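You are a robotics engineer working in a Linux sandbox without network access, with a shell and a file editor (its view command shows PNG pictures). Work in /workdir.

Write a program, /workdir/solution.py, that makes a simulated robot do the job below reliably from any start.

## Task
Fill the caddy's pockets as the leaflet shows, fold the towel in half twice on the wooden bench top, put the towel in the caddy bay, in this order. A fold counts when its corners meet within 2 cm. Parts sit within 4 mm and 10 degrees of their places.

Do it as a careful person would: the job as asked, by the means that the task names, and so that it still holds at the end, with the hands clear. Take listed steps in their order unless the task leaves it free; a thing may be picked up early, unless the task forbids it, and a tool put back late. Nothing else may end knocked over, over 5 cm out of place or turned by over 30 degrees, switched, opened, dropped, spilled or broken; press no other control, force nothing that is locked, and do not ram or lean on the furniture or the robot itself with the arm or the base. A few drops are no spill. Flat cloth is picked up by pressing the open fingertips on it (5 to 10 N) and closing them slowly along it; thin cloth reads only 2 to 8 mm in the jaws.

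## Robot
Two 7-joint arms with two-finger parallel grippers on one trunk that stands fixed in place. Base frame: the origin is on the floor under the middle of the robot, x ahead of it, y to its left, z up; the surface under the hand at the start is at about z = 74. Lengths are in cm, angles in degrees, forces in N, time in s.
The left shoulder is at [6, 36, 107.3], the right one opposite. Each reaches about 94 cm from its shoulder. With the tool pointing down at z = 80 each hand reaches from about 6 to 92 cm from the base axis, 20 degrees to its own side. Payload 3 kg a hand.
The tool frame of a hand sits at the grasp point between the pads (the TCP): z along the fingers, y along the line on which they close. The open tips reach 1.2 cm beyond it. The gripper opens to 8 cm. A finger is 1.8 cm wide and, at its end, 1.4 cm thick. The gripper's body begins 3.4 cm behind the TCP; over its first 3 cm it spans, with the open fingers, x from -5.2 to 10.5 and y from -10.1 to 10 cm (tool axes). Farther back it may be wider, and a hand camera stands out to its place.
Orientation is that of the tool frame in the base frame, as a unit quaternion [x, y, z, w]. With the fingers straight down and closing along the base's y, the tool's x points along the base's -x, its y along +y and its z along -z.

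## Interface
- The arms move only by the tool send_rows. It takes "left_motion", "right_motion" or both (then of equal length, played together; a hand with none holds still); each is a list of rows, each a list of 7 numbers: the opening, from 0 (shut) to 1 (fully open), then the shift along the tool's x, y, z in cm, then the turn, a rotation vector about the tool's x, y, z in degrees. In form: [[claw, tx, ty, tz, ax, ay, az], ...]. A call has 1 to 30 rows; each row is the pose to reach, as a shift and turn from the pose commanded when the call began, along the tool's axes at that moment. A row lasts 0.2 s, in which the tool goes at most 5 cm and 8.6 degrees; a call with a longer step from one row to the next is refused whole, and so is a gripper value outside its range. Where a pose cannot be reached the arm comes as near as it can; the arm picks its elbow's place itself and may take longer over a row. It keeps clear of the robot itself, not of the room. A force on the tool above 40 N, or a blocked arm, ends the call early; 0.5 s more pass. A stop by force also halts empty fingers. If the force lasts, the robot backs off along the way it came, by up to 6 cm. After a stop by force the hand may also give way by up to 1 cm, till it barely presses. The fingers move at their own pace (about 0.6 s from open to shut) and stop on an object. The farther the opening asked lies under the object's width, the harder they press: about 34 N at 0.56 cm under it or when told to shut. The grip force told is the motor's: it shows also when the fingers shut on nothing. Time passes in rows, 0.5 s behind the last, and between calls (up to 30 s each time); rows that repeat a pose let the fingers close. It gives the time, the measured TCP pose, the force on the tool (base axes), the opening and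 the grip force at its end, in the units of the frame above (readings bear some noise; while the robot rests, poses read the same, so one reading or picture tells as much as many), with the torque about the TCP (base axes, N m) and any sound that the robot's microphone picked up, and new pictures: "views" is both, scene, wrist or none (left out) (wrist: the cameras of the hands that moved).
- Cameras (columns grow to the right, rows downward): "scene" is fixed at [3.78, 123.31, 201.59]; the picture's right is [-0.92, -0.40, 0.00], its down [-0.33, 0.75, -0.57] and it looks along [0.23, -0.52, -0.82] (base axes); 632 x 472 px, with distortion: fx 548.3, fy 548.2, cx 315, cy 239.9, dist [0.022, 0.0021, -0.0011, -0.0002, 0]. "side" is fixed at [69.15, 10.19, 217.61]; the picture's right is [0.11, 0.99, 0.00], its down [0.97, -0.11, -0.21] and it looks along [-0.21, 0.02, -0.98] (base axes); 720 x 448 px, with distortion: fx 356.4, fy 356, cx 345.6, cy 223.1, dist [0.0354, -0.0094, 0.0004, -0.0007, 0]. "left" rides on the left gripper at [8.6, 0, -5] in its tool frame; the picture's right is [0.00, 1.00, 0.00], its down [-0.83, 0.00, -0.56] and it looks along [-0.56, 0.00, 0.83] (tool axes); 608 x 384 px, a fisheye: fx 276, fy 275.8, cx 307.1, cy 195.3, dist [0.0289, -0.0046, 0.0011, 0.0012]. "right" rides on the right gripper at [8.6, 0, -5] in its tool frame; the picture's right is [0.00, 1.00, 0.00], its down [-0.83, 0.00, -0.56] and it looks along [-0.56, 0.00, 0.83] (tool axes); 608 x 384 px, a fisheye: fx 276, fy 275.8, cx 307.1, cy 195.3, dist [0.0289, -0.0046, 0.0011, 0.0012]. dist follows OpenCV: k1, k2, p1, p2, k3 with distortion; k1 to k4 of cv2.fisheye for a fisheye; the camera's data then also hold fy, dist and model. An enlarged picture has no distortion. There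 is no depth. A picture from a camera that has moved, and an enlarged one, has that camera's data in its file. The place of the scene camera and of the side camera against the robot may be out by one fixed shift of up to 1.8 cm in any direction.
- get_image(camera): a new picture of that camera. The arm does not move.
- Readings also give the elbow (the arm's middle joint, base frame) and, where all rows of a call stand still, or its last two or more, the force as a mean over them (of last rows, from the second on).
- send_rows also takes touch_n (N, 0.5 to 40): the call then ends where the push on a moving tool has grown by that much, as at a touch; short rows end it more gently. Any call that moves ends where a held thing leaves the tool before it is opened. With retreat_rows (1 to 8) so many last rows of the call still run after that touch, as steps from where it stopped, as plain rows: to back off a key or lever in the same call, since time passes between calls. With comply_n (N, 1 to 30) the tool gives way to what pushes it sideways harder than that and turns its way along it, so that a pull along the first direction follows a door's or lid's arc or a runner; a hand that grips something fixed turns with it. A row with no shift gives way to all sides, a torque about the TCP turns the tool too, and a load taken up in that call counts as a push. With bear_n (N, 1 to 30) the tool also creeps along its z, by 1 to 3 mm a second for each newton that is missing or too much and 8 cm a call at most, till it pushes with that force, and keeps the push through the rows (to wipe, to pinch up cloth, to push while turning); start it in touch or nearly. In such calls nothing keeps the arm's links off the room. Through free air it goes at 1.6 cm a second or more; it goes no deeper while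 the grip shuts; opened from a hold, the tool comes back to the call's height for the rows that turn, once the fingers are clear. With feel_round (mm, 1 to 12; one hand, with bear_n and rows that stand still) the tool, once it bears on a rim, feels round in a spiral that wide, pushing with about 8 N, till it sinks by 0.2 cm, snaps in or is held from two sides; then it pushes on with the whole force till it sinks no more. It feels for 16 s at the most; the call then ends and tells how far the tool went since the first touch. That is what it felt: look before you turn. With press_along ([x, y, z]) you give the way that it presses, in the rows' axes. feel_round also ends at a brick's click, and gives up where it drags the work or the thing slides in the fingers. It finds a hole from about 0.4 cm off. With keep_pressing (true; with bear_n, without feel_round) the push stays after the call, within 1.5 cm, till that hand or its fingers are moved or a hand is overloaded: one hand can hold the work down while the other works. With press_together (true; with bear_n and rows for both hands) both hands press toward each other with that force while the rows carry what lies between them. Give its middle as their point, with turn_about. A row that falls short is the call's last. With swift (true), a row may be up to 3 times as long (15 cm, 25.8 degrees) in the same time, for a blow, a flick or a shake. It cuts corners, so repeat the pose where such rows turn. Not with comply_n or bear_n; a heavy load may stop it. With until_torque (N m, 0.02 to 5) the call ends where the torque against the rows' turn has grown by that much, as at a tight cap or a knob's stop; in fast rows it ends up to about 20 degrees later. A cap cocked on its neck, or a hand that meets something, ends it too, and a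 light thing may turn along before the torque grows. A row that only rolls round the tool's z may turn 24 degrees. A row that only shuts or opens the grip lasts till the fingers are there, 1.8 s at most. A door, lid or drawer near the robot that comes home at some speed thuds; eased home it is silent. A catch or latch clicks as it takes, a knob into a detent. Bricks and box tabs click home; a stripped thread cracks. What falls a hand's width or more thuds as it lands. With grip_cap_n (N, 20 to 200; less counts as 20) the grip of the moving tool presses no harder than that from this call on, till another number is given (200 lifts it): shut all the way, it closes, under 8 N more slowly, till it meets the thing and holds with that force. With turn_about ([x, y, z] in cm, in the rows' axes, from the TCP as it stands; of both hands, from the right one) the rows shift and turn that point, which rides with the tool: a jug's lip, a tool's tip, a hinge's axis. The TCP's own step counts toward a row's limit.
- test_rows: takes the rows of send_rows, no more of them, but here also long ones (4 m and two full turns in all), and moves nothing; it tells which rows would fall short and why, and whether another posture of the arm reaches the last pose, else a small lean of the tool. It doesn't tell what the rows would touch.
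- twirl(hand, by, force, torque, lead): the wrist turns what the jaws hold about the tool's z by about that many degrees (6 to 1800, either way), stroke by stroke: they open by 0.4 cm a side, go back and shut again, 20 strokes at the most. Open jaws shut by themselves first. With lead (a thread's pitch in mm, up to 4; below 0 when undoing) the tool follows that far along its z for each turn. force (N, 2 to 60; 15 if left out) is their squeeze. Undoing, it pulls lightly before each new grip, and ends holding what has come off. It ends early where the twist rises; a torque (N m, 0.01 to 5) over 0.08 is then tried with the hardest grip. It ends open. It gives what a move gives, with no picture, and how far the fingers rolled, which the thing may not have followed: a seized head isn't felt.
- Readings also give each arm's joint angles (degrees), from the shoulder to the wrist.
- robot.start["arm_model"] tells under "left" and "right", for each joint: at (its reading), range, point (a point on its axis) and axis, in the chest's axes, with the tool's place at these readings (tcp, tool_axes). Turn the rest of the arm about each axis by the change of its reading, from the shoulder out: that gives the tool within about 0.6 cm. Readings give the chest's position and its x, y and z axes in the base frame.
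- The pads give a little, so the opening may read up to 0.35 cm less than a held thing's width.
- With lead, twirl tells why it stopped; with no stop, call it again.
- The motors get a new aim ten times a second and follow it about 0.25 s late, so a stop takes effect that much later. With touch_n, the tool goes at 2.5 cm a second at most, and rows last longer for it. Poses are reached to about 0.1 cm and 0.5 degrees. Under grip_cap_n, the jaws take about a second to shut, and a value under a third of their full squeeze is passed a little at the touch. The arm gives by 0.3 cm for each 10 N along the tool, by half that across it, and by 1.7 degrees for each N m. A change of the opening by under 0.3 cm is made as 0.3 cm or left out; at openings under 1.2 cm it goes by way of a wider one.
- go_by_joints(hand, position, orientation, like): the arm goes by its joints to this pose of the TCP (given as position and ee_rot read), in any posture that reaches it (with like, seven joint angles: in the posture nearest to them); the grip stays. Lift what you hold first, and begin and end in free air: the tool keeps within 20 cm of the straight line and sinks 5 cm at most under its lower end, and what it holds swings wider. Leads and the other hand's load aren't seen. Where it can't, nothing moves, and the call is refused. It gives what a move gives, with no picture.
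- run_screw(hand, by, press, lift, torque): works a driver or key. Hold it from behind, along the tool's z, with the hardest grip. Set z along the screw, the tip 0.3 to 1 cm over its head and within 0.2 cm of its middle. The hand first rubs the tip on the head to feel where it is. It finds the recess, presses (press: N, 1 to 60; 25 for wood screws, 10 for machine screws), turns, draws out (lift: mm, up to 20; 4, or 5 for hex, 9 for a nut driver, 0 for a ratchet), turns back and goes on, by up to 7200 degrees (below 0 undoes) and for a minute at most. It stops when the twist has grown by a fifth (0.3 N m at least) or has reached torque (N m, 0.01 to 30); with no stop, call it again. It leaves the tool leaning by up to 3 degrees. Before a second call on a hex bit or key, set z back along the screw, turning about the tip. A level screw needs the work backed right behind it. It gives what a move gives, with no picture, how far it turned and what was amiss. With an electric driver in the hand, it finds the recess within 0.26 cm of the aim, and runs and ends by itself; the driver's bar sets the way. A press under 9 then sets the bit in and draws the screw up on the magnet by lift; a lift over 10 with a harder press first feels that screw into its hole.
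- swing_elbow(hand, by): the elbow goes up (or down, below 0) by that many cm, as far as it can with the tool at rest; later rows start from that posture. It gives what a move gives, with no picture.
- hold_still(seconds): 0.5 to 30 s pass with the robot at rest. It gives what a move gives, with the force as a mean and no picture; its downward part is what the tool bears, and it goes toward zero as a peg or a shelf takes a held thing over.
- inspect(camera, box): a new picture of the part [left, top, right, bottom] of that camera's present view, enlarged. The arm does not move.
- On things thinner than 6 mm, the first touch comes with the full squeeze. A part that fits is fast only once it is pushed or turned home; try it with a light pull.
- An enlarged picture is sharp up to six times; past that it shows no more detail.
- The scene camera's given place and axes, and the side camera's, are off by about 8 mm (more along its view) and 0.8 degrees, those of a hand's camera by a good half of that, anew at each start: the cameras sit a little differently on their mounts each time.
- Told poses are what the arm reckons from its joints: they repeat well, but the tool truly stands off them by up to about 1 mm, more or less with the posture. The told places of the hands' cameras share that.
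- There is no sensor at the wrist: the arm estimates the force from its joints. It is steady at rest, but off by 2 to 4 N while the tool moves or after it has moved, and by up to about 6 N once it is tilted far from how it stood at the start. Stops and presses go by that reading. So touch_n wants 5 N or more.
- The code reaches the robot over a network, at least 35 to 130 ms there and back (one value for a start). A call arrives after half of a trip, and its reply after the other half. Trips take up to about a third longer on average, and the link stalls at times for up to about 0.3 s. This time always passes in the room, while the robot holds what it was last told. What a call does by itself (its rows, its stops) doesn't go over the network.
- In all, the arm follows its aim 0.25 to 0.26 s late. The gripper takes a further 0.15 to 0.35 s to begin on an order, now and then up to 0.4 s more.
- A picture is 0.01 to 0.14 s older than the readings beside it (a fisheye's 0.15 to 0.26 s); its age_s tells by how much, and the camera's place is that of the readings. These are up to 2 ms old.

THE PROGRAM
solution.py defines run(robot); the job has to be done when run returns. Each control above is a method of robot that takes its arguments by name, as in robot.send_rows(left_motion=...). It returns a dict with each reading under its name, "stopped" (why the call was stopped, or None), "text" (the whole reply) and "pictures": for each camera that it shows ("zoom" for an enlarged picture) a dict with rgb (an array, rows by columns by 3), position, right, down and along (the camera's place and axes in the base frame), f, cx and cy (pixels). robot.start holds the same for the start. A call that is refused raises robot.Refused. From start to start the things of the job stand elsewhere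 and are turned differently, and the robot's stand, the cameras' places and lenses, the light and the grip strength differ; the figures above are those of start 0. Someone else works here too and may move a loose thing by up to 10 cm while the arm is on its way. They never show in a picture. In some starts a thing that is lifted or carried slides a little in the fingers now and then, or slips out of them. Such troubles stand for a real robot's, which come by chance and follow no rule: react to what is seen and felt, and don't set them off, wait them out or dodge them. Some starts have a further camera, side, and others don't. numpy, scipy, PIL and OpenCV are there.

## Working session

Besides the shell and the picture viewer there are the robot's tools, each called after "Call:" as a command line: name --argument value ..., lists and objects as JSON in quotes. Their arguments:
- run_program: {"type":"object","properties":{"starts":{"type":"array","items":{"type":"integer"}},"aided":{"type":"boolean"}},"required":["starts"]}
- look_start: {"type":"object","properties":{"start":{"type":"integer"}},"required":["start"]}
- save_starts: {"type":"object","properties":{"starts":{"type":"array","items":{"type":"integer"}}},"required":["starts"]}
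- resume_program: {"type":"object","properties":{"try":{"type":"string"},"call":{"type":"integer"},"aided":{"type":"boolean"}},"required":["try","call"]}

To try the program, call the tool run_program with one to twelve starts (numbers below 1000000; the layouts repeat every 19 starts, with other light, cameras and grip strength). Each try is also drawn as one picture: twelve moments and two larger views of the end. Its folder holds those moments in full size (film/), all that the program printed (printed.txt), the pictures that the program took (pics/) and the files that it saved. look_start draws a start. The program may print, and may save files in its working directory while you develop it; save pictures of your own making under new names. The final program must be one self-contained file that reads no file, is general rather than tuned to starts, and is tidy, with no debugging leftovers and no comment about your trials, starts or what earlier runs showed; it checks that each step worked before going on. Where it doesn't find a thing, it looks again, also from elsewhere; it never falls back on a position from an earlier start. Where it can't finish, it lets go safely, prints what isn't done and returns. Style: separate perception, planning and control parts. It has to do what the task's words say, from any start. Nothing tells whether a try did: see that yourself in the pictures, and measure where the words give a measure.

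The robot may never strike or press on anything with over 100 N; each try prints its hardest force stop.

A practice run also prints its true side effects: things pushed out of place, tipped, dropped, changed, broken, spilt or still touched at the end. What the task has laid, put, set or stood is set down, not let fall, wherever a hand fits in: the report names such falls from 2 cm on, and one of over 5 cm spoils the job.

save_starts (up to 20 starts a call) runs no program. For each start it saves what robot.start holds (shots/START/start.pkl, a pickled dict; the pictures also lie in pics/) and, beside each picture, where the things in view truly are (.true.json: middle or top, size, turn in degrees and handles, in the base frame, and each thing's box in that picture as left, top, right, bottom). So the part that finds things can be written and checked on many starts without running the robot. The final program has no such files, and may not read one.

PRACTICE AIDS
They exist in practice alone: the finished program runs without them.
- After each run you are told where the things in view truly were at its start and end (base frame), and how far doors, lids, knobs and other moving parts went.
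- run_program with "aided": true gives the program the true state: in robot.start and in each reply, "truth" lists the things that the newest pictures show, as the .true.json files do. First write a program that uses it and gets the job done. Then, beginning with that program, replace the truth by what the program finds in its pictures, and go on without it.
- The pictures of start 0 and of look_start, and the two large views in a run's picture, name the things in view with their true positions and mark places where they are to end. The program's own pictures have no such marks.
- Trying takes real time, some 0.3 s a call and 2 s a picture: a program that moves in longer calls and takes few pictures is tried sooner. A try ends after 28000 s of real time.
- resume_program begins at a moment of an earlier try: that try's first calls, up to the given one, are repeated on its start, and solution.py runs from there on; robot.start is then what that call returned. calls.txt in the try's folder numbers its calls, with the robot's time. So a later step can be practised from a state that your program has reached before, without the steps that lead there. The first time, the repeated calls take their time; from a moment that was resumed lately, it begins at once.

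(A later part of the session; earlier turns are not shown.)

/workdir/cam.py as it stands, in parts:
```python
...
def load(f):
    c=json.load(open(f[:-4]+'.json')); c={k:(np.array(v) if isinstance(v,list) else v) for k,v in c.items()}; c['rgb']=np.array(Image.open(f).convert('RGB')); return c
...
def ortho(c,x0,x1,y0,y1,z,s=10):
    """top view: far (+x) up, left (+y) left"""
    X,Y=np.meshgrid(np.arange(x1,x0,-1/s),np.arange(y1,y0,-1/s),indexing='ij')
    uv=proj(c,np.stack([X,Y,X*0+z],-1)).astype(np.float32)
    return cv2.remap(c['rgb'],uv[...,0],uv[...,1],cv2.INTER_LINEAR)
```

```bash
cd /workdir && ls runs && for d in runs/010_*; do echo == $d; cat $d/log.txt | cut -c1-260; done; cat cam.py; cat kin.py; cat tab.py
```

```text
002_start0
003_start0
004_start0
004_start1
004_start2
004_start7
005_start23
005_start4
005_start42
005_start61
005_start80
005_start99
006_start1
006_start15
006_start2
006_start7
007_start1
008_start1
009_start1
010_start1
010_start13
010_start15
010_start2
== runs/010_start1
[0] towel [[59.0, 45.1, 74.1], [61.9, 56.2, 74.1], [54.7, 58.2, 74.1], [41.8, 39.1, 74.1]] 0.31 80.8
[3]  3.0  r [40.05, -5.07, 105.01] F[1.2, -1.0, 0.4] w8.0 g0.0
[4]  4.9  l [42.6, 39.99, 85.07] F[0.8, 0.8, 2.3] w4.5 g0.0
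[6]  6.1  l [42.78, 39.99, 76.52] F[0.3, -0.2, 2.0] w4.5 g0.1
[10]  7.1  l [42.71, 40.01, 75.49] F[1.2, 1.1, 2.4] w4.5 g0.1
[21] sweep 10.5  l [44.3, 41.55, 75.39] F[-1.8, -1.1, 11.1] w0.2 g38.0
[36]  14.6  l [35.06, 32.86, 119.77] F[0.8, 1.6, 1.5] w0.2 g38.4
[50]  18.9  l [60.17, 44.92, 97.1] F[-0.1, 1.0, 4.3] w0.2 g37.4
[58]  21.2  r [37.88, 14.96, 97.93] F[0.6, -2.2, 0.4] w8.0 g0.1
[60] towel [[52.5, 42.8, 74.8], [34.4, 32.8, 74.1], [58.3, 49.5, 74.1], [60.5, 44.6, 95.7]] 0.31 97.0
[62]  22.3  l [60.15, 44.96, 97.06] F[0.86, 1.7, 0.97] w0.2 g38.1
[63] towel [[52.5, 42.8, 74.8], [34.4, 32.8, 74.1], [58.3, 49.5, 74.1], [60.5, 44.6, 95.7]] 0.31 97.0
[69]  25.0  r [35.33, 33.37, 85.14] F[0.3, -0.6, 0.4] w4.2 g0.2
[72]  26.4  r [35.37, 33.26, 76.56] F[1.1, -1.2, 1.1] w4.2 g0.1
[77]  28.2  r [35.4, 33.26, 75.38] F[0.7, -1.2, 0.8] w4.2 g0.0
[84] sweep 31.0  r [37.09, 34.12, 75.24] F[-5.6, -4.7, 6.5] w0.1 g37.9
[100]  35.3  l [60.04, 62.05, 99.98] F[0.7, 0.2, 1.2] w0.2 g38.1 r [57.29, 24.99, 99.37] F[0.5, -0.1, -0.4] w0.1 g38.6
[102] towel [[54.9, 36.9, 76.0], [57.5, 24.8, 98.2], [56.1, 52.0, 76.7], [60.5, 62.4, 98.7]] 0.34 99.9
[119]  39.8  l [35.99, 63.88, 77.95] F[0.2, 1.6, 2.1] w0.2 g38.2 r [35.9, 26.97, 78.11] F[1.1, -1.4, 0.5] w0.12 g38.3
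[127]  41.9  l [36.02, 63.87, 77.96] F[-0.06, 1.35, 2.11] w4.5 g0.1
[132]  43.3  l [35.99, 63.84, 85.95] F[-0.4, 0.7, 1.1] w4.5 g0.0
[139]  45.5  l [51.96, 48.0, 108.09] F[-1.2, 1.5, 1.7] w8.0 g0.1
[141] towel [[52.5, 36.6, 74.3], [36.1, 26.8, 77.0], [51.4, 52.2, 74.1], [39.5, 64.7, 75.2]] 0.36 80.8
[149]  48.7  l [50.33, 52.24, 85.01] F[-0.6, 0.2, 2.1] w4.2 g0.0
[152]  50.0  l [50.31, 52.15, 76.51] F[0.3, -0.3, 2.7] w4.2 g0.0
[155]  51.0  l [50.32, 52.32, 75.57] F[0.7, -1.0, 5.6] w4.17 g0.1
[164] sweep 53.8  l [48.28, 52.28, 75.54] F[1.5, 0.1, 6.8] w0.0 g18.0
== runs/010_start13
[0] towel [[55.4, 40.7, 74.1], [54.8, 53.3, 75.1], [52.4, 50.8, 74.1], [38.9, 32.9, 74.1]] 0.29 80.2
[3]  3.0  r [39.98, -5.02, 104.96] F[0.3, -0.2, 0.9] w8.0 g0.0
[5]  4.7  l [39.73, 33.71, 85.09] F[-1.0, 2.4, -0.9] w4.49 g0.1
[7]  5.9  l [39.84, 33.79, 76.54] F[-0.4, 0.1, 0.4] w4.49 g0.0
[10]  6.9  l [39.75, 33.8, 75.44] F[2.2, 0.9, 1.8] w4.49 g0.1
[22] sweep 9.8 stopped in row 11 (left hand): the force on the tool passed its limit  l [41.45, 35.44, 75.39] F[-0.1, 3.0, 0.9] w0.2 g26.8
[26]  11.0  l [41.47, 35.44, 75.41] F[-0.21, 2.48, -0.04] w0.2 g27.3
[41]  14.8  l [34.8, 32.92, 120.01] F[-2.3, 0.9, -1.7] w0.2 g27.9
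[53]  19.1  l [60.21, 45.06, 96.95] F[-3.1, 1.1, -1.9] w0.2 g27.5
[61]  20.7  r [37.98, 14.99, 97.96] F[0.3, -1.5, 1.1] w8.0 g0.0
[62] towel [[59.6, 35.6, 74.3], [38.7, 36.2, 74.3], [58.9, 46.9, 74.1], [60.1, 45.0, 95.7]] 0.35 96.8
[64]  21.5  l [60.17, 45.04, 96.96] F[0.55, 2.41, -1.57] w0.2 g27.5
[65] towel [[59.6, 35.6, 74.3], [38.7, 36.2, 74.3], [58.9, 46.9, 74.1], [60.1, 45.0, 95.7]] 0.35 96.8
[70]  23.4  r [39.7, 36.62, 85.03] F[0.0, 0.3, 1.4] w4.21 g0.1
[73]  25.0  r [39.69, 36.66, 76.6] F[0.0, -1.2, 1.4] w4.21 g0.0
[76]  26.1  r [39.71, 36.44, 75.54] F[0.7, -1.0, 2.1] w4.21 g0.0
[81] sweep 28.1  r [39.65, 36.44, 75.45] F[0.7, 0.1, 5.7] w3.63 g0.1
[96]  32.3  l [59.95, 61.98, 100.09] F[-1.4, 1.2, -1.6] w0.2 g26.8 r [56.94, 25.2, 99.01] F[-1.2, -0.4, 1.5] w0.0 g22.2
[97] towel [[69.7, 43.2, 74.4], [47.4, 43.0, 74.3], [61.4, 62.6, 77.1], [60.0, 62.0, 98.8]] 0.5 99.9
[113]  36.4  l [36.06, 63.9, 77.89] F[1.6, 0.6, -0.2] w0.2 g27.6 r [35.99, 26.98, 77.97] F[-0.4, 1.6, 0.2] w0.0 g23.2
[118]  38.9  l [36.05, 63.95, 77.92] F[1.58, 1.12, -0.35] w4.49 g0.0
[121]  40.3  l [36.0, 63.96, 85.87] F[-1.5, 0.7, -2.4] w4.49 g0.0
[125]  43.2  l [51.97, 48.15, 108.11] F[-1.3, 2.1, -1.8] w8.0 g0.0
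[127] towel [[68.2, 48.3, 76.1], [47.4, 43.4, 74.3], [52.0, 62.9, 74.1], [36.5, 64.6, 75.0]] 0.51 77.6
[131]  47.0  l [50.93, 62.79, 85.06] F[0.1, 1.7, -1.4] w4.17 g0.0
[133]  48.2  l [50.85, 62.93, 76.56] F[0.6, 2.8, -0.6] w4.17 g0.0
[136]  49.1  l [50.93, 62.87, 75.65] F[-2.0, 1.0, 6.3] w4.21 g0.0
[145] sweep 51.9  l [48.97, 62.85, 75.66] F[3.2, 1.2, 6.8] w0.0 g0.0
== runs/010_start15
[0] towel [[58.8, 43.9, 74.1], [58.8, 53.7, 77.3], [55.2, 56.3, 74.1], [43.0, 34.8, 74.1]] 0.31 80.1
[4]  3.0  r [40.04, -4.95, 104.98] F[0.5, 0.0, 1.9] w8.0 g0.1
[6]  4.7  l [43.85, 35.71, 85.06] F[0.4, -0.1, 0.1] w4.5 g0.1
[7]  5.9  l [43.98, 35.7, 76.59] F[0.2, 2.4, 1.4] w4.5 g0.0
[10]  6.8  l [43.85, 35.67, 75.43] F[-0.9, -0.3, 1.4] w4.5 g0.0
[19] sweep 9.6  l [45.41, 37.21, 75.42] F[-0.5, -0.8, 4.2] w0.18 g39.8
[35]  13.5  l [35.23, 33.23, 119.76] F[0.3, 1.3, -2.4] w0.18 g39.9
[50]  17.7  l [60.01, 45.01, 97.09] F[0.0, 0.8, -1.1] w0.18 g40.2
[59]  20.0  r [38.05, 14.92, 98.05] F[0.7, -1.1, 0.0] w8.0 g0.0
[60] towel [[44.1, 31.5, 74.1], [39.4, 35.8, 74.1], [53.0, 49.2, 74.1], [59.9, 44.9, 95.7]] 0.28 96.8
[62]  20.8  l [60.0, 44.98, 97.06] F[1.06, 0.21, 0.31] w0.18 g39.5
[64] towel [[44.1, 31.5, 74.1], [39.4, 35.8, 74.1], [53.0, 49.2, 74.1], [59.9, 44.9, 95.7]] 0.28 96.8
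[69]  23.4  r [40.3, 36.35, 85.06] F[0.5, -1.1, 0.7] w4.2 g0.1
[72]  24.7  r [40.34, 36.24, 76.64] F[-0.9, -0.9, 0.0] w4.2 g0.1
[75]  25.7  r [40.41, 36.12, 75.59] F[0.3, 0.0, 5.6] w4.21 g0.2
[80] sweep 27.5  r [40.44, 36.11, 75.57] F[-1.0, -0.4, 4.8] w3.64 g0.1
[95]  31.7  l [60.02, 61.99, 100.05] F[0.8, 1.8, -1.0] w0.18 g40.1 r [56.74, 25.35, 98.71] F[-0.7, -0.4, -0.1] w0.0 g27.2
[97] towel [[60.2, 44.5, 75.4], [49.5, 42.7, 74.1], [57.8, 63.7, 75.3], [60.1, 61.9, 98.7]] 0.27 99.8
[112]  35.8  l [35.92, 63.9, 78.01] F[0.7, 0.8, -0.9] w0.18 g39.9 r [36.06, 26.97, 78.02] F[0.5, -0.2, 1.1] w0.0 g27.0
[117]  37.7  l [35.92, 63.91, 77.99] F[0.25, 1.05, -1.54] w4.48 g0.0
[119]  39.1  l [35.89, 63.88, 85.93] F[0.3, 2.4, -1.9] w4.48 g0.0
[124]  42.0  l [52.08, 48.18, 108.11] F[0.5, -0.3, -1.5] w7.98 g0.0
[125] towel [[63.0, 47.8, 75.8], [49.5, 42.7, 74.1], [54.0, 63.8, 74.1], [35.2, 63.8, 75.1]] 0.39 79.0
[128]  45.8  l [52.88, 63.68, 84.94] F[1.3, -1.5, 0.1] w4.18 g0.1
[131]  47.1  l [52.87, 63.78, 76.67] F[-1.7, 0.8, 1.1] w4.18 g0.3
[136]  48.2  l [52.91, 63.87, 75.66] F[-1.9, 0.6, 3.0] w4.2 g0.5
[149] sweep 51.0  l [50.99, 63.88, 75.71] F[2.8, 0.7, 5.5] w0.64 g9.5
[169]  55.1  l [57.78, 57.06, 99.33] F[0.7, 1.5, -1.4] w0.34 g39.7 r [54.01, 27.47, 99.19] F[-0.7, -0.2, -0.4] w0.0 g27.1
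[170] towel [[49.1, 50.5, 85.0], [47.0, 58.3, 78.3], [55.2, 58.3, 82.4], [58.4, 61.2, 82.6]] 0.12 100.3
[190]  59.1  l [37.04, 58.73, 76.84] F[2.2, 0.9, 6.5] w0.35 g39.7 r [36.9, 28.04, 76.52] F[-0.1, -1.1, 2.0] w0.0 g27.3
[192] towel [[38.3, 49.8, 74.1], [43.4, 57.7, 74.1], [46.0, 59.2, 75.0], [47.5, 58.4, 76.7]] 0.22 78.3
[199]  60.7  l [35.35, 60.26, 76.59] F[-2.3, -1.0, 0.4] w4.45 g0.0 r [35.39, 26.48, 76.49] F[0.0, 0.2, 1.1] w4.48 g0.1
[203]  62.1  l [35.38, 60.26, 84.5] F[0.2, 0.8, -1.9] w4.45 g0.1 r [35.38, 26.51, 84.54] F[0.2, -1.7, -0.3] w4.48 g0.2
[208]  65.0  l [49.9, 43.18, 108.09] F[0.0, 0.2, -0.2] w7.95 g0.1 r [38.03, 10.12, 100.03] F[-0.9, -2.1, 0.1] w7.98 g0.0
[209] towel [[37.3, 49.4, 74.1], [43.1, 57.6, 74.1], [45.4, 58.6, 74.8], [46.8, 59.6, 76.3]] 0.24 79.0
== runs/010_start2
[0] towel [[57.3, 44.0, 74.1], [56.6, 54.1, 74.1], [54.0, 54.0, 74.1], [40.0, 39.6, 74.1]] 0.32 80.2
[3]  3.0  r [39.97, -4.98, 104.98] F[1.5, -0.7, -2.3] w7.99 g0.0
[4]  4.8  l [40.85, 40.46, 85.02] F[0.7, 1.7, 3.1] w4.49 g0.1
[6]  6.0  l [40.86, 40.49, 76.57] F[0.0, 2.7, 3.0] w4.49 g0.0
[10]  7.0  l [40.91, 40.53, 75.51] F[1.5, 0.8, 3.5] w4.49 g0.2
[20] sweep 9.9  l [42.52, 42.06, 75.51] F[0.4, 0.1, 7.1] w0.31 g12.8
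[37]  13.9  l [35.16, 32.91, 119.9] F[1.8, 0.5, -0.4] w0.31 g12.7
[53]  18.1  l [59.93, 45.11, 96.88] F[0.2, 0.5, 2.7] w0.31 g12.6
[60]  19.7  r [37.83, 14.94, 98.01] F[0.6, -0.7, -2.1] w7.99 g0.1
[62] towel [[48.4, 34.4, 74.6], [45.2, 36.5, 74.2], [52.6, 44.9, 77.5], [60.6, 44.4, 95.6]] 0.23 96.6
[64]  20.6  l [59.92, 45.07, 96.81] F[2.11, 0.81, 1.76] w0.31 g12.2
[66] towel [[48.4, 34.4, 74.6], [45.2, 36.5, 74.2], [52.6, 44.9, 77.5], [60.6, 44.3, 95.6]] 0.23 96.6
[72]  22.9  r [45.05, 34.43, 86.63] F[1.3, 0.1, -3.6] w4.22 g0.1
[74]  23.8  r [45.14, 34.56, 85.7] F[2.9, 0.2, -4.1] w4.22 g0.2
[77]  24.8  r [45.08, 34.63, 85.09] F[2.4, -0.8, -3.1] w4.22 g0.0
[83] sweep 26.7  r [45.11, 34.55, 83.82] F[1.8, 1.9, -1.3] w3.6 g0.0
[100]  30.5  l [59.99, 61.99, 100.08] F[0.2, -0.3, 1.4] w0.31 g12.2 r [56.8, 25.44, 99.24] F[0.6, 0.5, -1.4] w0.0 g20.1
[101] towel [[65.3, 48.0, 74.3], [48.8, 43.6, 74.5], [54.3, 56.0, 78.7], [60.8, 62.8, 98.8]] 0.27 99.7
[128]  34.7  l [35.93, 64.04, 77.98] F[2.6, 0.7, 3.8] w0.31 g12.2 r [36.12, 26.77, 77.95] F[1.4, 0.1, -2.1] w0.0 g20.9
[135]  37.3  l [35.99, 64.03, 77.98] F[2.01, 0.88, 3.47] w4.49 g0.0
[139]  38.7  l [35.96, 64.01, 85.94] F[1.1, 0.8, -0.1] w4.49 g0.1
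[143]  40.9  l [51.99, 47.99, 108.14] F[0.4, 3.0, 2.2] w7.99 g0.1
[144] towel [[64.7, 50.7, 74.3], [49.3, 43.0, 74.2], [49.3, 58.3, 75.5], [35.3, 64.4, 74.8]] 0.36 78.4
[147]  44.0  l [48.22, 58.34, 84.95] F[1.6, 1.1, 1.9] w4.22 g0.0
[150]  45.2  l [48.25, 58.31, 76.67] F[1.0, 1.3, 4.4] w4.22 g0.1
[154]  46.5  l [48.24, 58.36, 75.64] F[-0.2, 0.1, 10.1] w4.18 g0.0
[166] sweep 49.2  l [46.2, 58.32, 75.69] F[2.7, 2.8, 7.6] w0.48 g4.4
[186]  53.3  l [57.88, 57.16, 99.41] F[-1.0, 1.1, 1.6] w0.27 g26.3 r [54.15, 27.48, 99.49] F[0.6, 0.6, -2.9] w0.0 g20.2
[188] towel [[57.4, 55.8, 78.2], [55.6, 59.8, 74.2], [59.0, 57.0, 94.7], [58.6, 61.6, 86.8]] 0.11 99.5
[203]  57.4  l [36.93, 58.42, 76.61] F[2.1, 1.7, 4.5] w0.27 g25.7 r [37.0, 27.83, 76.41] F[1.3, -0.3, -1.9] w0.0 g20.7
[205] towel [[51.8, 53.9, 74.1], [52.3, 58.4, 74.1], [39.8, 60.7, 74.2], [44.5, 62.1, 75.6]] 0.26 80.9
[211]  59.1  l [35.41, 60.01, 76.57] F[1.5, -1.9, 1.8] w4.45 g0.1 r [35.35, 26.22, 76.39] F[1.5, 0.3, -1.3] w4.56 g0.0
[214]  60.5  l [35.34, 60.06, 84.52] F[3.6, 0.8, 2.1] w4.45 g0.1 r [35.4, 26.21, 84.37] F[1.6, 0.3, -2.5] w4.56 g0.0
[218]  62.7  l [50.0, 42.98, 108.09] F[0.5, 2.8, 2.4] w7.96 g0.0 r [38.0, 10.03, 99.99] F[0.0, 0.0, -2.8] w7.99 g0.1
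[220] towel [[51.3, 54.1, 74.1], [51.9, 58.3, 74.1], [39.2, 61.2, 74.1], [44.3, 62.5, 75.7]] 0.28 81.0
import numpy as np, cv2, json, pickle
from PIL import Image
def load(f):
    c=json.load(open(f[:-4]+'.json')); c={k:(np.array(v) if isinstance(v,list) else v) for k,v in c.items()}; c['rgb']=np.array(Image.open(f).convert('RGB')); return c
def proj(c,P):
    d=np.asarray(P,float)-c['position']; x=d@c['right'];y=d@c['down'];z=d@c['along']; m=c.get('model'); k=c.get('dist')
    if m=='fisheye':
        r=np.hypot(x,y)+1e-9; t=np.arctan2(r,z); t=t*(1+k[0]*t**2+k[1]*t**4+k[2]*t**6+k[3]*t**8); a,b=t*x/r,t*y/r
    else:
        a,b=x/z,y/z
        if m:
            r=a*a+b*b; s=1+k[0]*r+k[1]*r*r; a,b=a*s+2*k[2]*a*b+k[3]*(r+2*a*a),b*s+k[2]*(r+2*b*b)+2*k[3]*a*b
    return np.stack([c['cx']+c['f']*a,c['cy']+c.get('fy',c['f'])*b],-1)
def ortho(c,x0,x1,y0,y1,z,s=10):
    """top view: far (+x) up, left (+y) left"""
    X,Y=np.meshgrid(np.arange(x1,x0,-1/s),np.arange(y1,y0,-1/s),indexing='ij')
    uv=proj(c,np.stack([X,Y,X*0+z],-1)).astype(np.float32)
    return cv2.remap(c['rgb'],uv[...,0],uv[...,1],cv2.INTER_LINEAR)
import numpy as np, pickle
from scipy.spatial.transform import Rotation as Rot
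from scipy.optimize import least_squares
d=pickle.load(open('/workdir/shots/0/start.pkl','rb')); M=d['arm_model']; C=np.array(d['chest position'])
def fk(h,q):
    m=M[h]; R=np.eye(3); t=np.zeros(3); pts=[]
    for a,p,ax,qq in zip(m['at'],m['point'],m['axis'],q):
        p=np.array(p); pts.append(R@p+t+C); r=Rot.from_rotvec(np.radians(qq-a)*np.array(ax)/np.linalg.norm(ax)).as_matrix()
        t=R@(p-r@p)+t; R=R@r
    return R@m['tcp']+t+C, R@np.array(m['tool_axes']).T, np.array(pts)
def ik(h,p,R,q0=None):
    m=M[h]; lo,hi=np.array(m['range']).T; q0=np.clip(m['at'] if q0 is None else q0,lo+1,hi-1)
    def f(q):
        a,b,_=fk(h,q); return np.r_[a-p,Rot.from_matrix(R.as_matrix().T@b).as_rotvec()*20,(q[2]-0)*1e-3]
    s=least_squares(f,q0,bounds=(lo,hi)); return s.x,np.linalg.norm(s.fun[:6])
import json,glob,pickle,sys
def truth(s):
    T={}
    for f in glob.glob(f'shots/{s}/pics/*.true.json'):
        for t in json.load(open(f))['things']:
            T[(t['name'],tuple(t.get('centre',t.get('top'))))]=t
    return list(T.values())
if __name__=='__main__':
  for s in map(int,sys.argv[1:]):
    T=truth(s); d=pickle.load(open(f'shots/{s}/start.pkl','rb'))
    print('==',s,list(d['pictures']),d['left_position'],d['right_position'],d['chest position'],[ (t['name'][:5],t['top'],t['yaw']) for t in T if 'top' in t])
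    o=[]
    for t in sorted(T,key=lambda t:t['name']):
        if t['name'] in('spare servo','grease pot','fuse case','spare motor','purple cell','battery pack'):
            o.append(f"{t['name'].split()[-1] if t['name'][0] in 'sp' else t['name'][:4]} {t['centre']} y{t['yaw']:.0f}"+(f" T{t['tilt']}" if t['tilt'] else ''))
    print('; '.join(o))
    for t in T:
        if t['name']=='towel': print('  towel',t['own_corners'],t['lies_open'])
```

```bash
cd /workdir && cat runs/010_start13/calls.txt | cut -c1-400 | head -30; ls runs/010_start13 runs/010_start13/pics runs/010_start13/film; python3 - <<'E'
import pickle
d=pickle.load(open('shots/0/start.pkl','rb'))
print(d['arm_model'])
print(d['text'][:3000])
E
```

```text
1 3.0 s send_rows
2 4.7 s send_rows
3 5.9 s send_rows
4 6.9 s send_rows
5 9.8 s send_rows
6 11.0 s send_rows
7 14.8 s send_rows
8 19.1 s send_rows
9 20.7 s send_rows
10 20.8 s get_image
11 21.5 s send_rows
12 21.6 s get_image
13 23.4 s send_rows
14 25.0 s send_rows
15 26.1 s send_rows
16 28.1 s send_rows
17 32.3 s send_rows
18 32.4 s get_image
19 36.4 s send_rows
20 38.9 s send_rows
21 40.3 s send_rows
22 43.2 s send_rows
23 43.3 s get_image
24 47.0 s send_rows
25 48.2 s send_rows
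26 49.1 s send_rows
27 51.9 s send_rows
runs/010_start13:
calls.txt
film
film.png
log.txt
pics
printed.txt
solution.py

runs/010_start13/film:
00_0s.png
01_6s.png
02_11s.png
03_19s.png
04_21s.png
05_26s.png
06_26s.png
07_32s.png
08_39s.png
09_43s.png
10_49s.png
11_52s.png

runs/010_start13/pics:
000_left.json
000_left.png
000_right.json
000_right.png
000_scene.json
000_scene.png
000_side.json
000_side.png
012_right.json
012_right.png
012_scene.json
012_scene.png
013_right.json
013_right.png
015_right.json
015_right.png
021_left.json
021_left.png
021_right.json
021_right.png
021_scene.json
021_scene.png
022_left.json
022_left.png
027_left.json
027_left.png
027_scene.json
027_scene.png
028_left.json
028_left.png
{'left': {'at': [5.47, -17.13, 6.32, 135.32, 2.1, 61.71, 10.56], 'range': [[-164.0, 164.0], [-99.0, 99.0], [-164.0, 164.0], [6.0, 174.0], [-164.0, 164.0], [-33.0, 179.0], [-209.0, 119.0]], 'point': [[6.0, 36.0, 0.0], [6.0, 36.0, 0.0], [-3.27, 36.89, 30.2], [4.45, 35.24, 32.61], [41.49, 28.06, 21.69], [41.49, 28.06, 21.69], [50.14, 26.45, 10.99]], 'axis': [[0.0, 0.0, -1.0], [0.0953, 0.9955, 0.0], [0.2932, -0.0281, -0.9556], [0.1994, 0.9794, 0.0324], [-0.8659, 0.1606, 0.4737], [0.1824, 0.9832, 0.0001], [-0.0004, 0.0, 1.0]], 'slides': [False, False, False, False, False, False, False], 'tcp': [50.14, 26.45, 0.99], 'tool_axes': [[-1.0, -0.0009, -0.0004], [-0.0009, 1.0, 0.0], [0.0004, 0.0, -1.0]]}, 'right': {'at': [-29.94, -14.5, -2.71, 149.17, -0.95, 45.33, -31.91], 'range': [[-164.0, 164.0], [-99.0, 99.0], [-164.0, 164.0], [6.0, 174.0], [-164.0, 164.0], [-33.0, 179.0], [-209.0, 119.0]], 'point': [[6.0, -36.0, 0.0], [6.0, -36.0, 0.0], [-0.85, -32.05, 30.59], [5.86, -36.37, 32.66], [33.9, -53.98, 11.52], [33.9, -53.98, 11.52], [41.37, -58.63, 0.82]], 'axis': [[0.0, 0.0,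 1.0], [0.4991, 0.8665, 0.0], [-0.2169, 0.1249, 0.9682], [0.5382, 0.8427, 0.0118], [0.6037, -0.3757, -0.7032], [0.5284, 0.849, 0.0], [-0.0002, 0.0002, -1.0]], 'slides': [False, False, False, False, False, False, False], 'tcp': [41.36, -58.62, -9.18], 'tool_axes': [[-1.0, -0.0002, 0.0002], [-0.0002, 1.0, 0.0002], [-0.0002, 0.0002, -1.0]]}}
time_s: 0.0
left_position: [50.12, 26.46, 108.3]
left_ee_rot: [-0.001, 1.0, 0.0, 0.0]
left_wrist_force: [0.0, 0.0, 0.0]
left_moment: [0.0, 0.0, 0.0]
left_width: 7.99
left_grip_force: 0.0
left_joint angles: [5.5, -17.1, 6.3, 135.3, 2.1, 61.7, 10.6]
left_elbow: [4.4, 35.19, 139.89]
right_position: [41.39, -58.63, 98.11]
right_ee_rot: [0.0, 1.0, 0.0, 0.0]
right_wrist_force: [0.0, 0.0, 0.0]
right_moment: [0.0, 0.0, 0.0]
right_width: 7.99
right_grip_force: 0.1
right_joint angles: [-29.9, -14.5, -2.7, 149.2, -1.0, 45.3, -31.9]
right_elbow: [5.89, -36.41, 140.01]
chest position: [-0.01, 0.0, 107.3]
chest axes: [[1.0, 0.0004, 0.0], [-0.0004, 1.0, 0.0], [0.0, 0.0, 1.0]]
```

View /workdir/runs/010_start13/film.png

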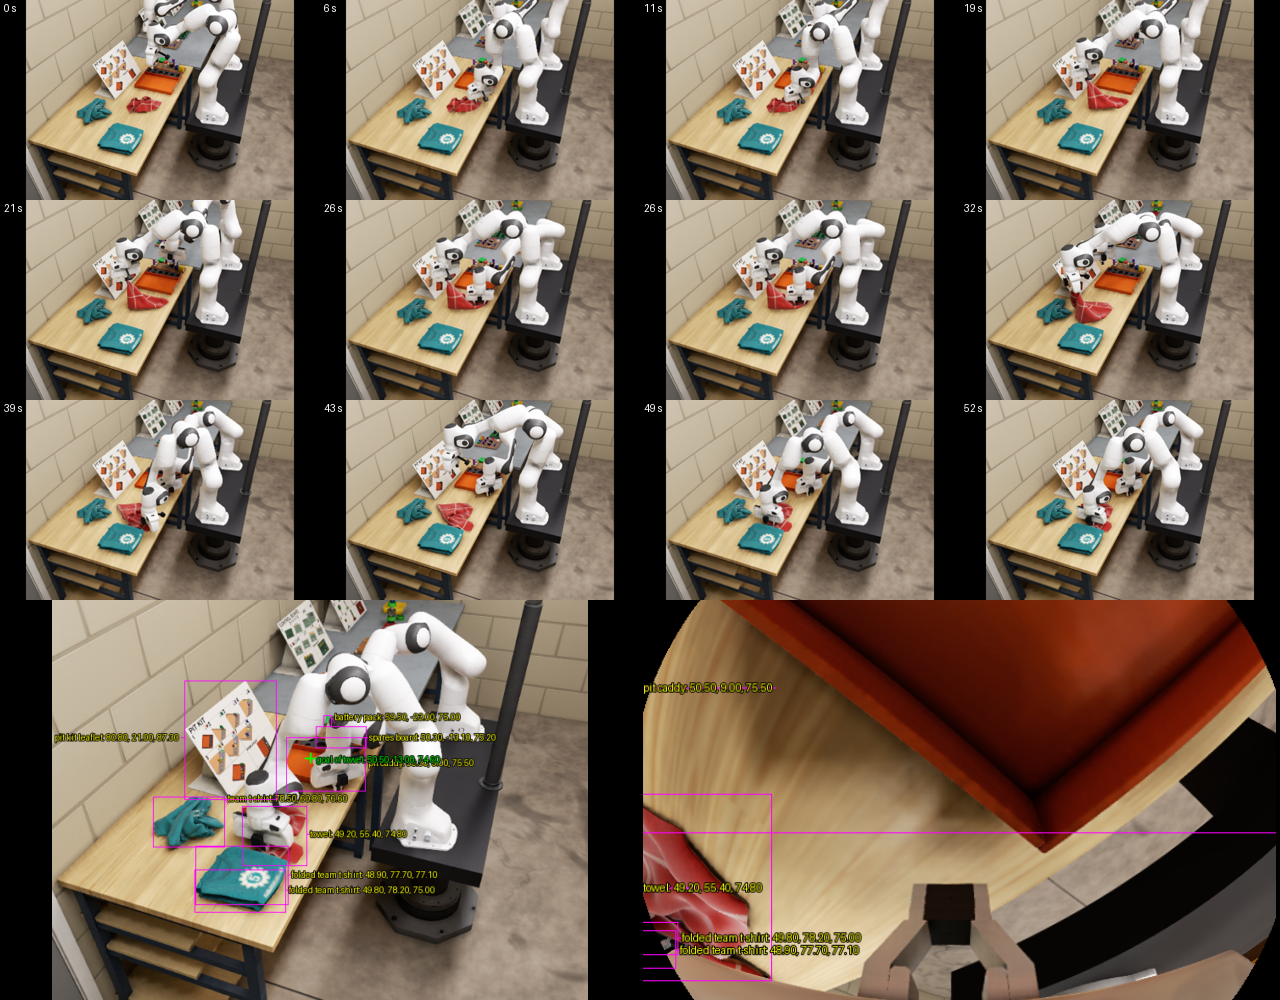

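```bash
cd /workdir && ls runs/010_start1/pics | grep png; python3 - <<'E'
from cam import *
import glob
ims=[]
for s,n in((1,None),):
    f=sorted(glob.glob(f'runs/010_start{s}/pics/*left.png'))
    print(f)
    c=load(f[-1]); ims.append(ortho(c,25,75,15,75,74,12))
    c=load(sorted(glob.glob(f'runs/010_start{s}/pics/*right.png'))[1]); ims.append(ortho(c,25,75,15,75,74,12))
Image.fromarray(np.hstack(ims)).save('v/a.png')
E
```

```text
000_left.png
000_right.png
000_scene.png
000_side.png
010_right.png
010_scene.png
011_right.png
013_right.png
019_left.png
019_right.png
019_scene.png
020_left.png
025_left.png
025_scene.png
026_left.png
['runs/010_start1/pics/000_left.png', 'runs/010_start1/pics/019_left.png', 'runs/010_start1/pics/020_left.png', 'runs/010_start1/pics/025_left.png', 'runs/010_start1/pics/026_left.png']
```

View /workdir/v/a.png

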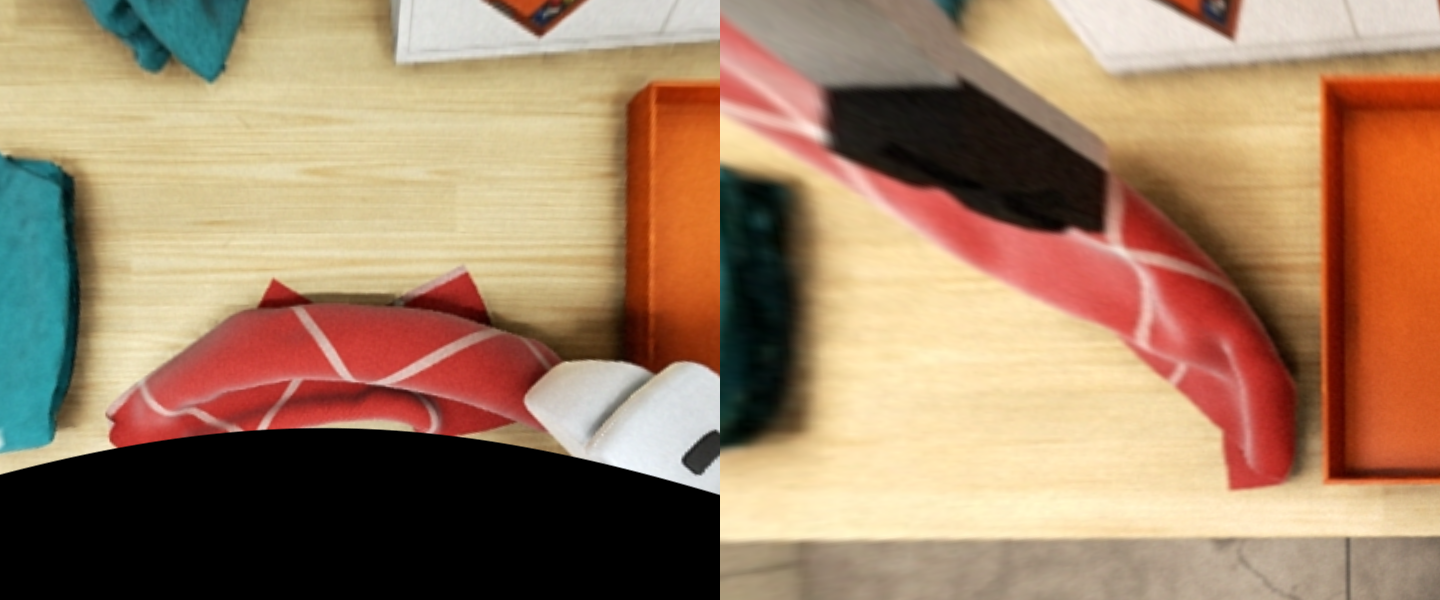

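```bash
cd /workdir && for s in 1 2 7 15; do ls runs/006_start$s/pics/*.png | xargs -n1 basename | tr '\n' ' '; echo; done; sed -n 1,60p runs/006_start1/solution.py; grep towel runs/006_start*/log.txt | cut -c1-200; cat mont.py
```

```text
000_left.png 000_right.png 000_scene.png 000_side.png 014_left.png 017_left.png 020_zoom.png 022_right.png 023_left.png 024_left.png 024_right.png 024_scene.png 025_left.png 026_left.png 026_right.png 026_scene.png 027_left.png 029_left.png 029_right.png 029_scene.png 030_left.png 
000_left.png 000_right.png 000_scene.png 000_side.png 014_left.png 017_left.png 020_zoom.png 022_right.png 024_left.png 025_left.png 025_right.png 025_scene.png 026_left.png 027_left.png 027_right.png 027_scene.png 028_left.png 030_left.png 030_right.png 030_scene.png 031_left.png 
000_left.png 000_right.png 000_scene.png 000_side.png 
000_left.png 000_right.png 000_scene.png 000_side.png 014_left.png 018_left.png 020_zoom.png 022_right.png 024_left.png 025_left.png 025_right.png 025_scene.png 026_left.png 027_left.png 027_right.png 027_scene.png 028_left.png 030_left.png 030_right.png 030_scene.png 031_left.png 
import sys; sys.path.insert(0,'/workdir')
from ex import *
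def run(robot):
    x=X(robot)
    def corners(): return np.array(x.towel(robot.get_image(camera='left'))['own_corners'])
    c=np.array(x.towel()['own_corners'][3])
    x.move('right',[45,-20,105],DOWN)
    pinch(x,'left',c+[3.3,1.3,0],rz(90)*DOWN)
    x.move('left',[c[0]+3,c[1]+2,82],v=2)
    if x.r['left_width']<0.05: return
    x.move('left',[48,38,128],v=3)
    x.move('right',[48,5,100],rz(90)*ry(-70)*DOWN,g=1)
    x.r=robot.hold_still(seconds=2)
    C=corners(); d=C[0]-(C[1]+[48,38,0])/2; a=np.degrees(np.arctan2(d[1],d[0])); L('az',a)
    yaw=90+((-90-a+180)%360-180)
    if yaw>190: yaw-=360
    yaw=max(yaw,-100)
    x.path({'left':[(None,rz((90+yaw)/2)*DOWN,None),(None,rz(yaw)*DOWN,None)]})
    x.r=robot.hold_still(seconds=2)
    C=corners(); t=C[0]+[0,0.8,1.5]
    x.move('right',t+[0,-10,3.6]); x.zoom_at('right',t,100)
    x.move('right',t,v=2); x.move('right',g=0,hold=4,views='wrist')
    C=corners()
    if x.r['right_width']<0.05: return
    x.path({'left':[([55,48,112],None,None),([58,52,108],rz(180 if yaw>90 else 0)*DOWN,None)],'right':[([55,28,108],None,None),([58,27,108],rz(90)*ry(-35)*DOWN,None)]},v=3,views='both')
    C=corners()
    x.path({'left':[([63,52,104],None,None),([40,52,78],None,None)],'right':[([63,28,104],None,None),([40,28,78],rz(90)*DOWN,None)]},v=2,views='both')
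    C=corners()
    x.path({'left':[(None,None,0.6)],'right':[(None,None,0.6)]},hold=3)
    x.path({'left':[([40,52,90],None,None),([45,42,112],DOWN,1)],'right':[([40,28,90],None,None),([45,0,105],None,1)]},views='both')
    C=corners()
runs/006_start1/log.txt:[0] towel [[59.0, 45.1, 74.1], [61.9, 56.2, 74.1], [54.7, 58.2, 74.1], [41.8, 39.1, 74.1]] 0.31 80.8
runs/006_start1/log.txt:[73] towel [[56.1, 28.4, 96.4], [44.1, 37.6, 84.9], [45.4, 40.0, 104.7], [47.6, 36.6, 125.2]] 0.14 128.9
runs/006_start1/log.txt:[85] towel [[47.3, 26.4, 96.0], [45.5, 40.7, 84.9], [47.1, 41.0, 104.6], [46.8, 37.4, 125.2]] 0.14 128.8
runs/006_start1/log.txt:[105] towel [[47.3, 26.4, 95.7], [45.0, 40.8, 84.9], [47.5, 41.3, 104.6], [46.7, 37.4, 125.2]] 0.14 128.8
runs/006_start1/log.txt:[119] towel [[58.0, 25.3, 107.1], [60.1, 27.7, 82.8], [57.9, 56.6, 84.8], [56.6, 52.0, 105.1]] 0.21 109.2
runs/006_start1/log.txt:[142] towel [[40.0, 26.0, 78.3], [63.2, 27.8, 74.1], [61.5, 60.8, 74.1], [38.6, 52.6, 75.3]] 0.66 78.9
runs/006_start1/log.txt:[156] towel [[38.6, 24.7, 74.6], [63.2, 27.8, 74.1], [62.0, 60.8, 74.1], [37.4, 53.3, 74.1]] 0.69 77.4
runs/006_start15/log.txt:[0] towel [[58.8, 43.9, 74.1], [58.8, 53.7, 77.3], [55.2, 56.3, 74.1], [43.0, 34.8, 74.1]] 0.31 80.1
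runs/006_start15/log.txt:[74] towel [[42.0, 36.9, 93.5], [52.7, 43.0, 85.0], [48.1, 36.5, 105.7], [47.5, 36.6, 125.2]] 0.15 128.4
runs/006_start15/log.txt:[91] towel [[47.0, 31.9, 93.4], [44.4, 44.0, 84.9], [49.2, 37.8, 105.5], [49.0, 37.0, 125.0]] 0.15 128.2
runs/006_start15/log.txt:[109] towel [[47.1, 33.4, 93.1], [45.0, 44.2, 84.9], [49.5, 37.9, 105.5], [49.0, 37.0, 125.0]] 0.14 128.2
runs/006_start15/log.txt:[125] towel [[56.7, 27.5, 106.1], [55.7, 26.7, 83.5], [51.8, 46.4, 87.0], [57.9, 49.3, 107.0]] 0.21 110.1
runs/006_start15/log.txt:[148] towel [[44.8, 26.8, 81.7], [57.7, 28.3, 74.1], [48.4, 50.2, 74.1], [44.9, 50.9, 79.6]] 0.4 83.0
runs/006_start15/log.txt:[161] towel [[40.9, 27.8, 74.1], [57.7, 28.3, 74.1], [48.0, 50.5, 74.1], [40.1, 51.7, 74.2]] 0.45 78.7
runs/006_start2/log.txt:[0] towel [[57.3, 44.0, 74.1], [56.6, 54.1, 74.1], [54.0, 54.0, 74.1], [40.0, 39.6, 74.1]] 0.32 80.2
runs/006_start2/log.txt:[73] towel [[50.3, 35.5, 93.5], [49.0, 41.1, 88.2], [49.4, 41.3, 109.5], [47.9, 36.0, 123.9]] 0.12 128.5
runs/006_start2/log.txt:[84] towel [[48.9, 34.7, 93.4], [50.1, 40.0, 88.2], [50.7, 40.2, 109.5], [47.0, 36.2, 123.9]] 0.12 128.5
runs/006_start2/log.txt:[106] towel [[48.8, 34.9, 93.3], [48.9, 40.7, 88.2], [50.5, 40.4, 109.4], [47.0, 36.1, 123.9]] 0.13 128.5
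runs/006_start2/log.txt:[124] towel [[58.0, 25.7, 107.1], [53.3, 29.1, 102.2], [57.1, 48.3, 90.7], [56.5, 51.7, 103.7]] 0.25 109.9
runs/006_start2/log.txt:[146] towel [[39.9, 26.5, 78.1], [41.5, 27.3, 74.2], [47.6, 50.7, 74.6], [39.0, 51.7, 74.7]] 0.35 79.7
runs/006_start2/log.txt:[160] towel [[40.5, 26.1, 78.0], [42.0, 27.1, 74.2], [47.6, 50.7, 74.6], [38.6, 52.2, 75.2]] 0.37 79.6
runs/006_start7/log.txt:[0] towel [[55.8, 40.5, 74.1], [55.6, 52.7, 74.1], [52.4, 51.8, 74.1], [41.0, 37.0, 74.1]] 0.29 80.6
import sys,glob
from PIL import Image, ImageDraw
def mont(files,out,n=3,w=600,rot=0,label=True):
    ims=[]
    for f in files:
        im=Image.open(f).convert('RGB') if isinstance(f,str) else Image.fromarray(f)
        if rot: im=im.rotate(rot,expand=True)
        im=im.resize((w,int(im.height*w/im.width)),Image.LANCZOS)
        if label and isinstance(f,str): ImageDraw.Draw(im).text((3,3),f.split('/')[-1][:-4],fill=(255,0,255),font_size=16)
        ims.append(im)
    h=max(i.height for i in ims); m=(len(ims)+n-1)//n
    M=Image.new('RGB',(w*min(n,len(ims)),h*m))
    for i,im in enumerate(ims): M.paste(im,((i%n)*w,(i//n)*h))
    M.save(out,quality=90)
if __name__=='__main__':
    mont(sys.argv[5:],sys.argv[1],int(sys.argv[2]),int(sys.argv[3]),int(sys.argv[4]))
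```

```bash
cd /workdir && python3 mont.py v/a.jpg 4 400 0 runs/006_start1/pics/{020_zoom,024_scene,026_scene,029_left}.png runs/006_start2/pics/{020_zoom,025_scene,027_scene,030_left}.png runs/006_start15/pics/{020_zoom,025_scene,027_scene,030_left}.png
```

```text
(no output)
```

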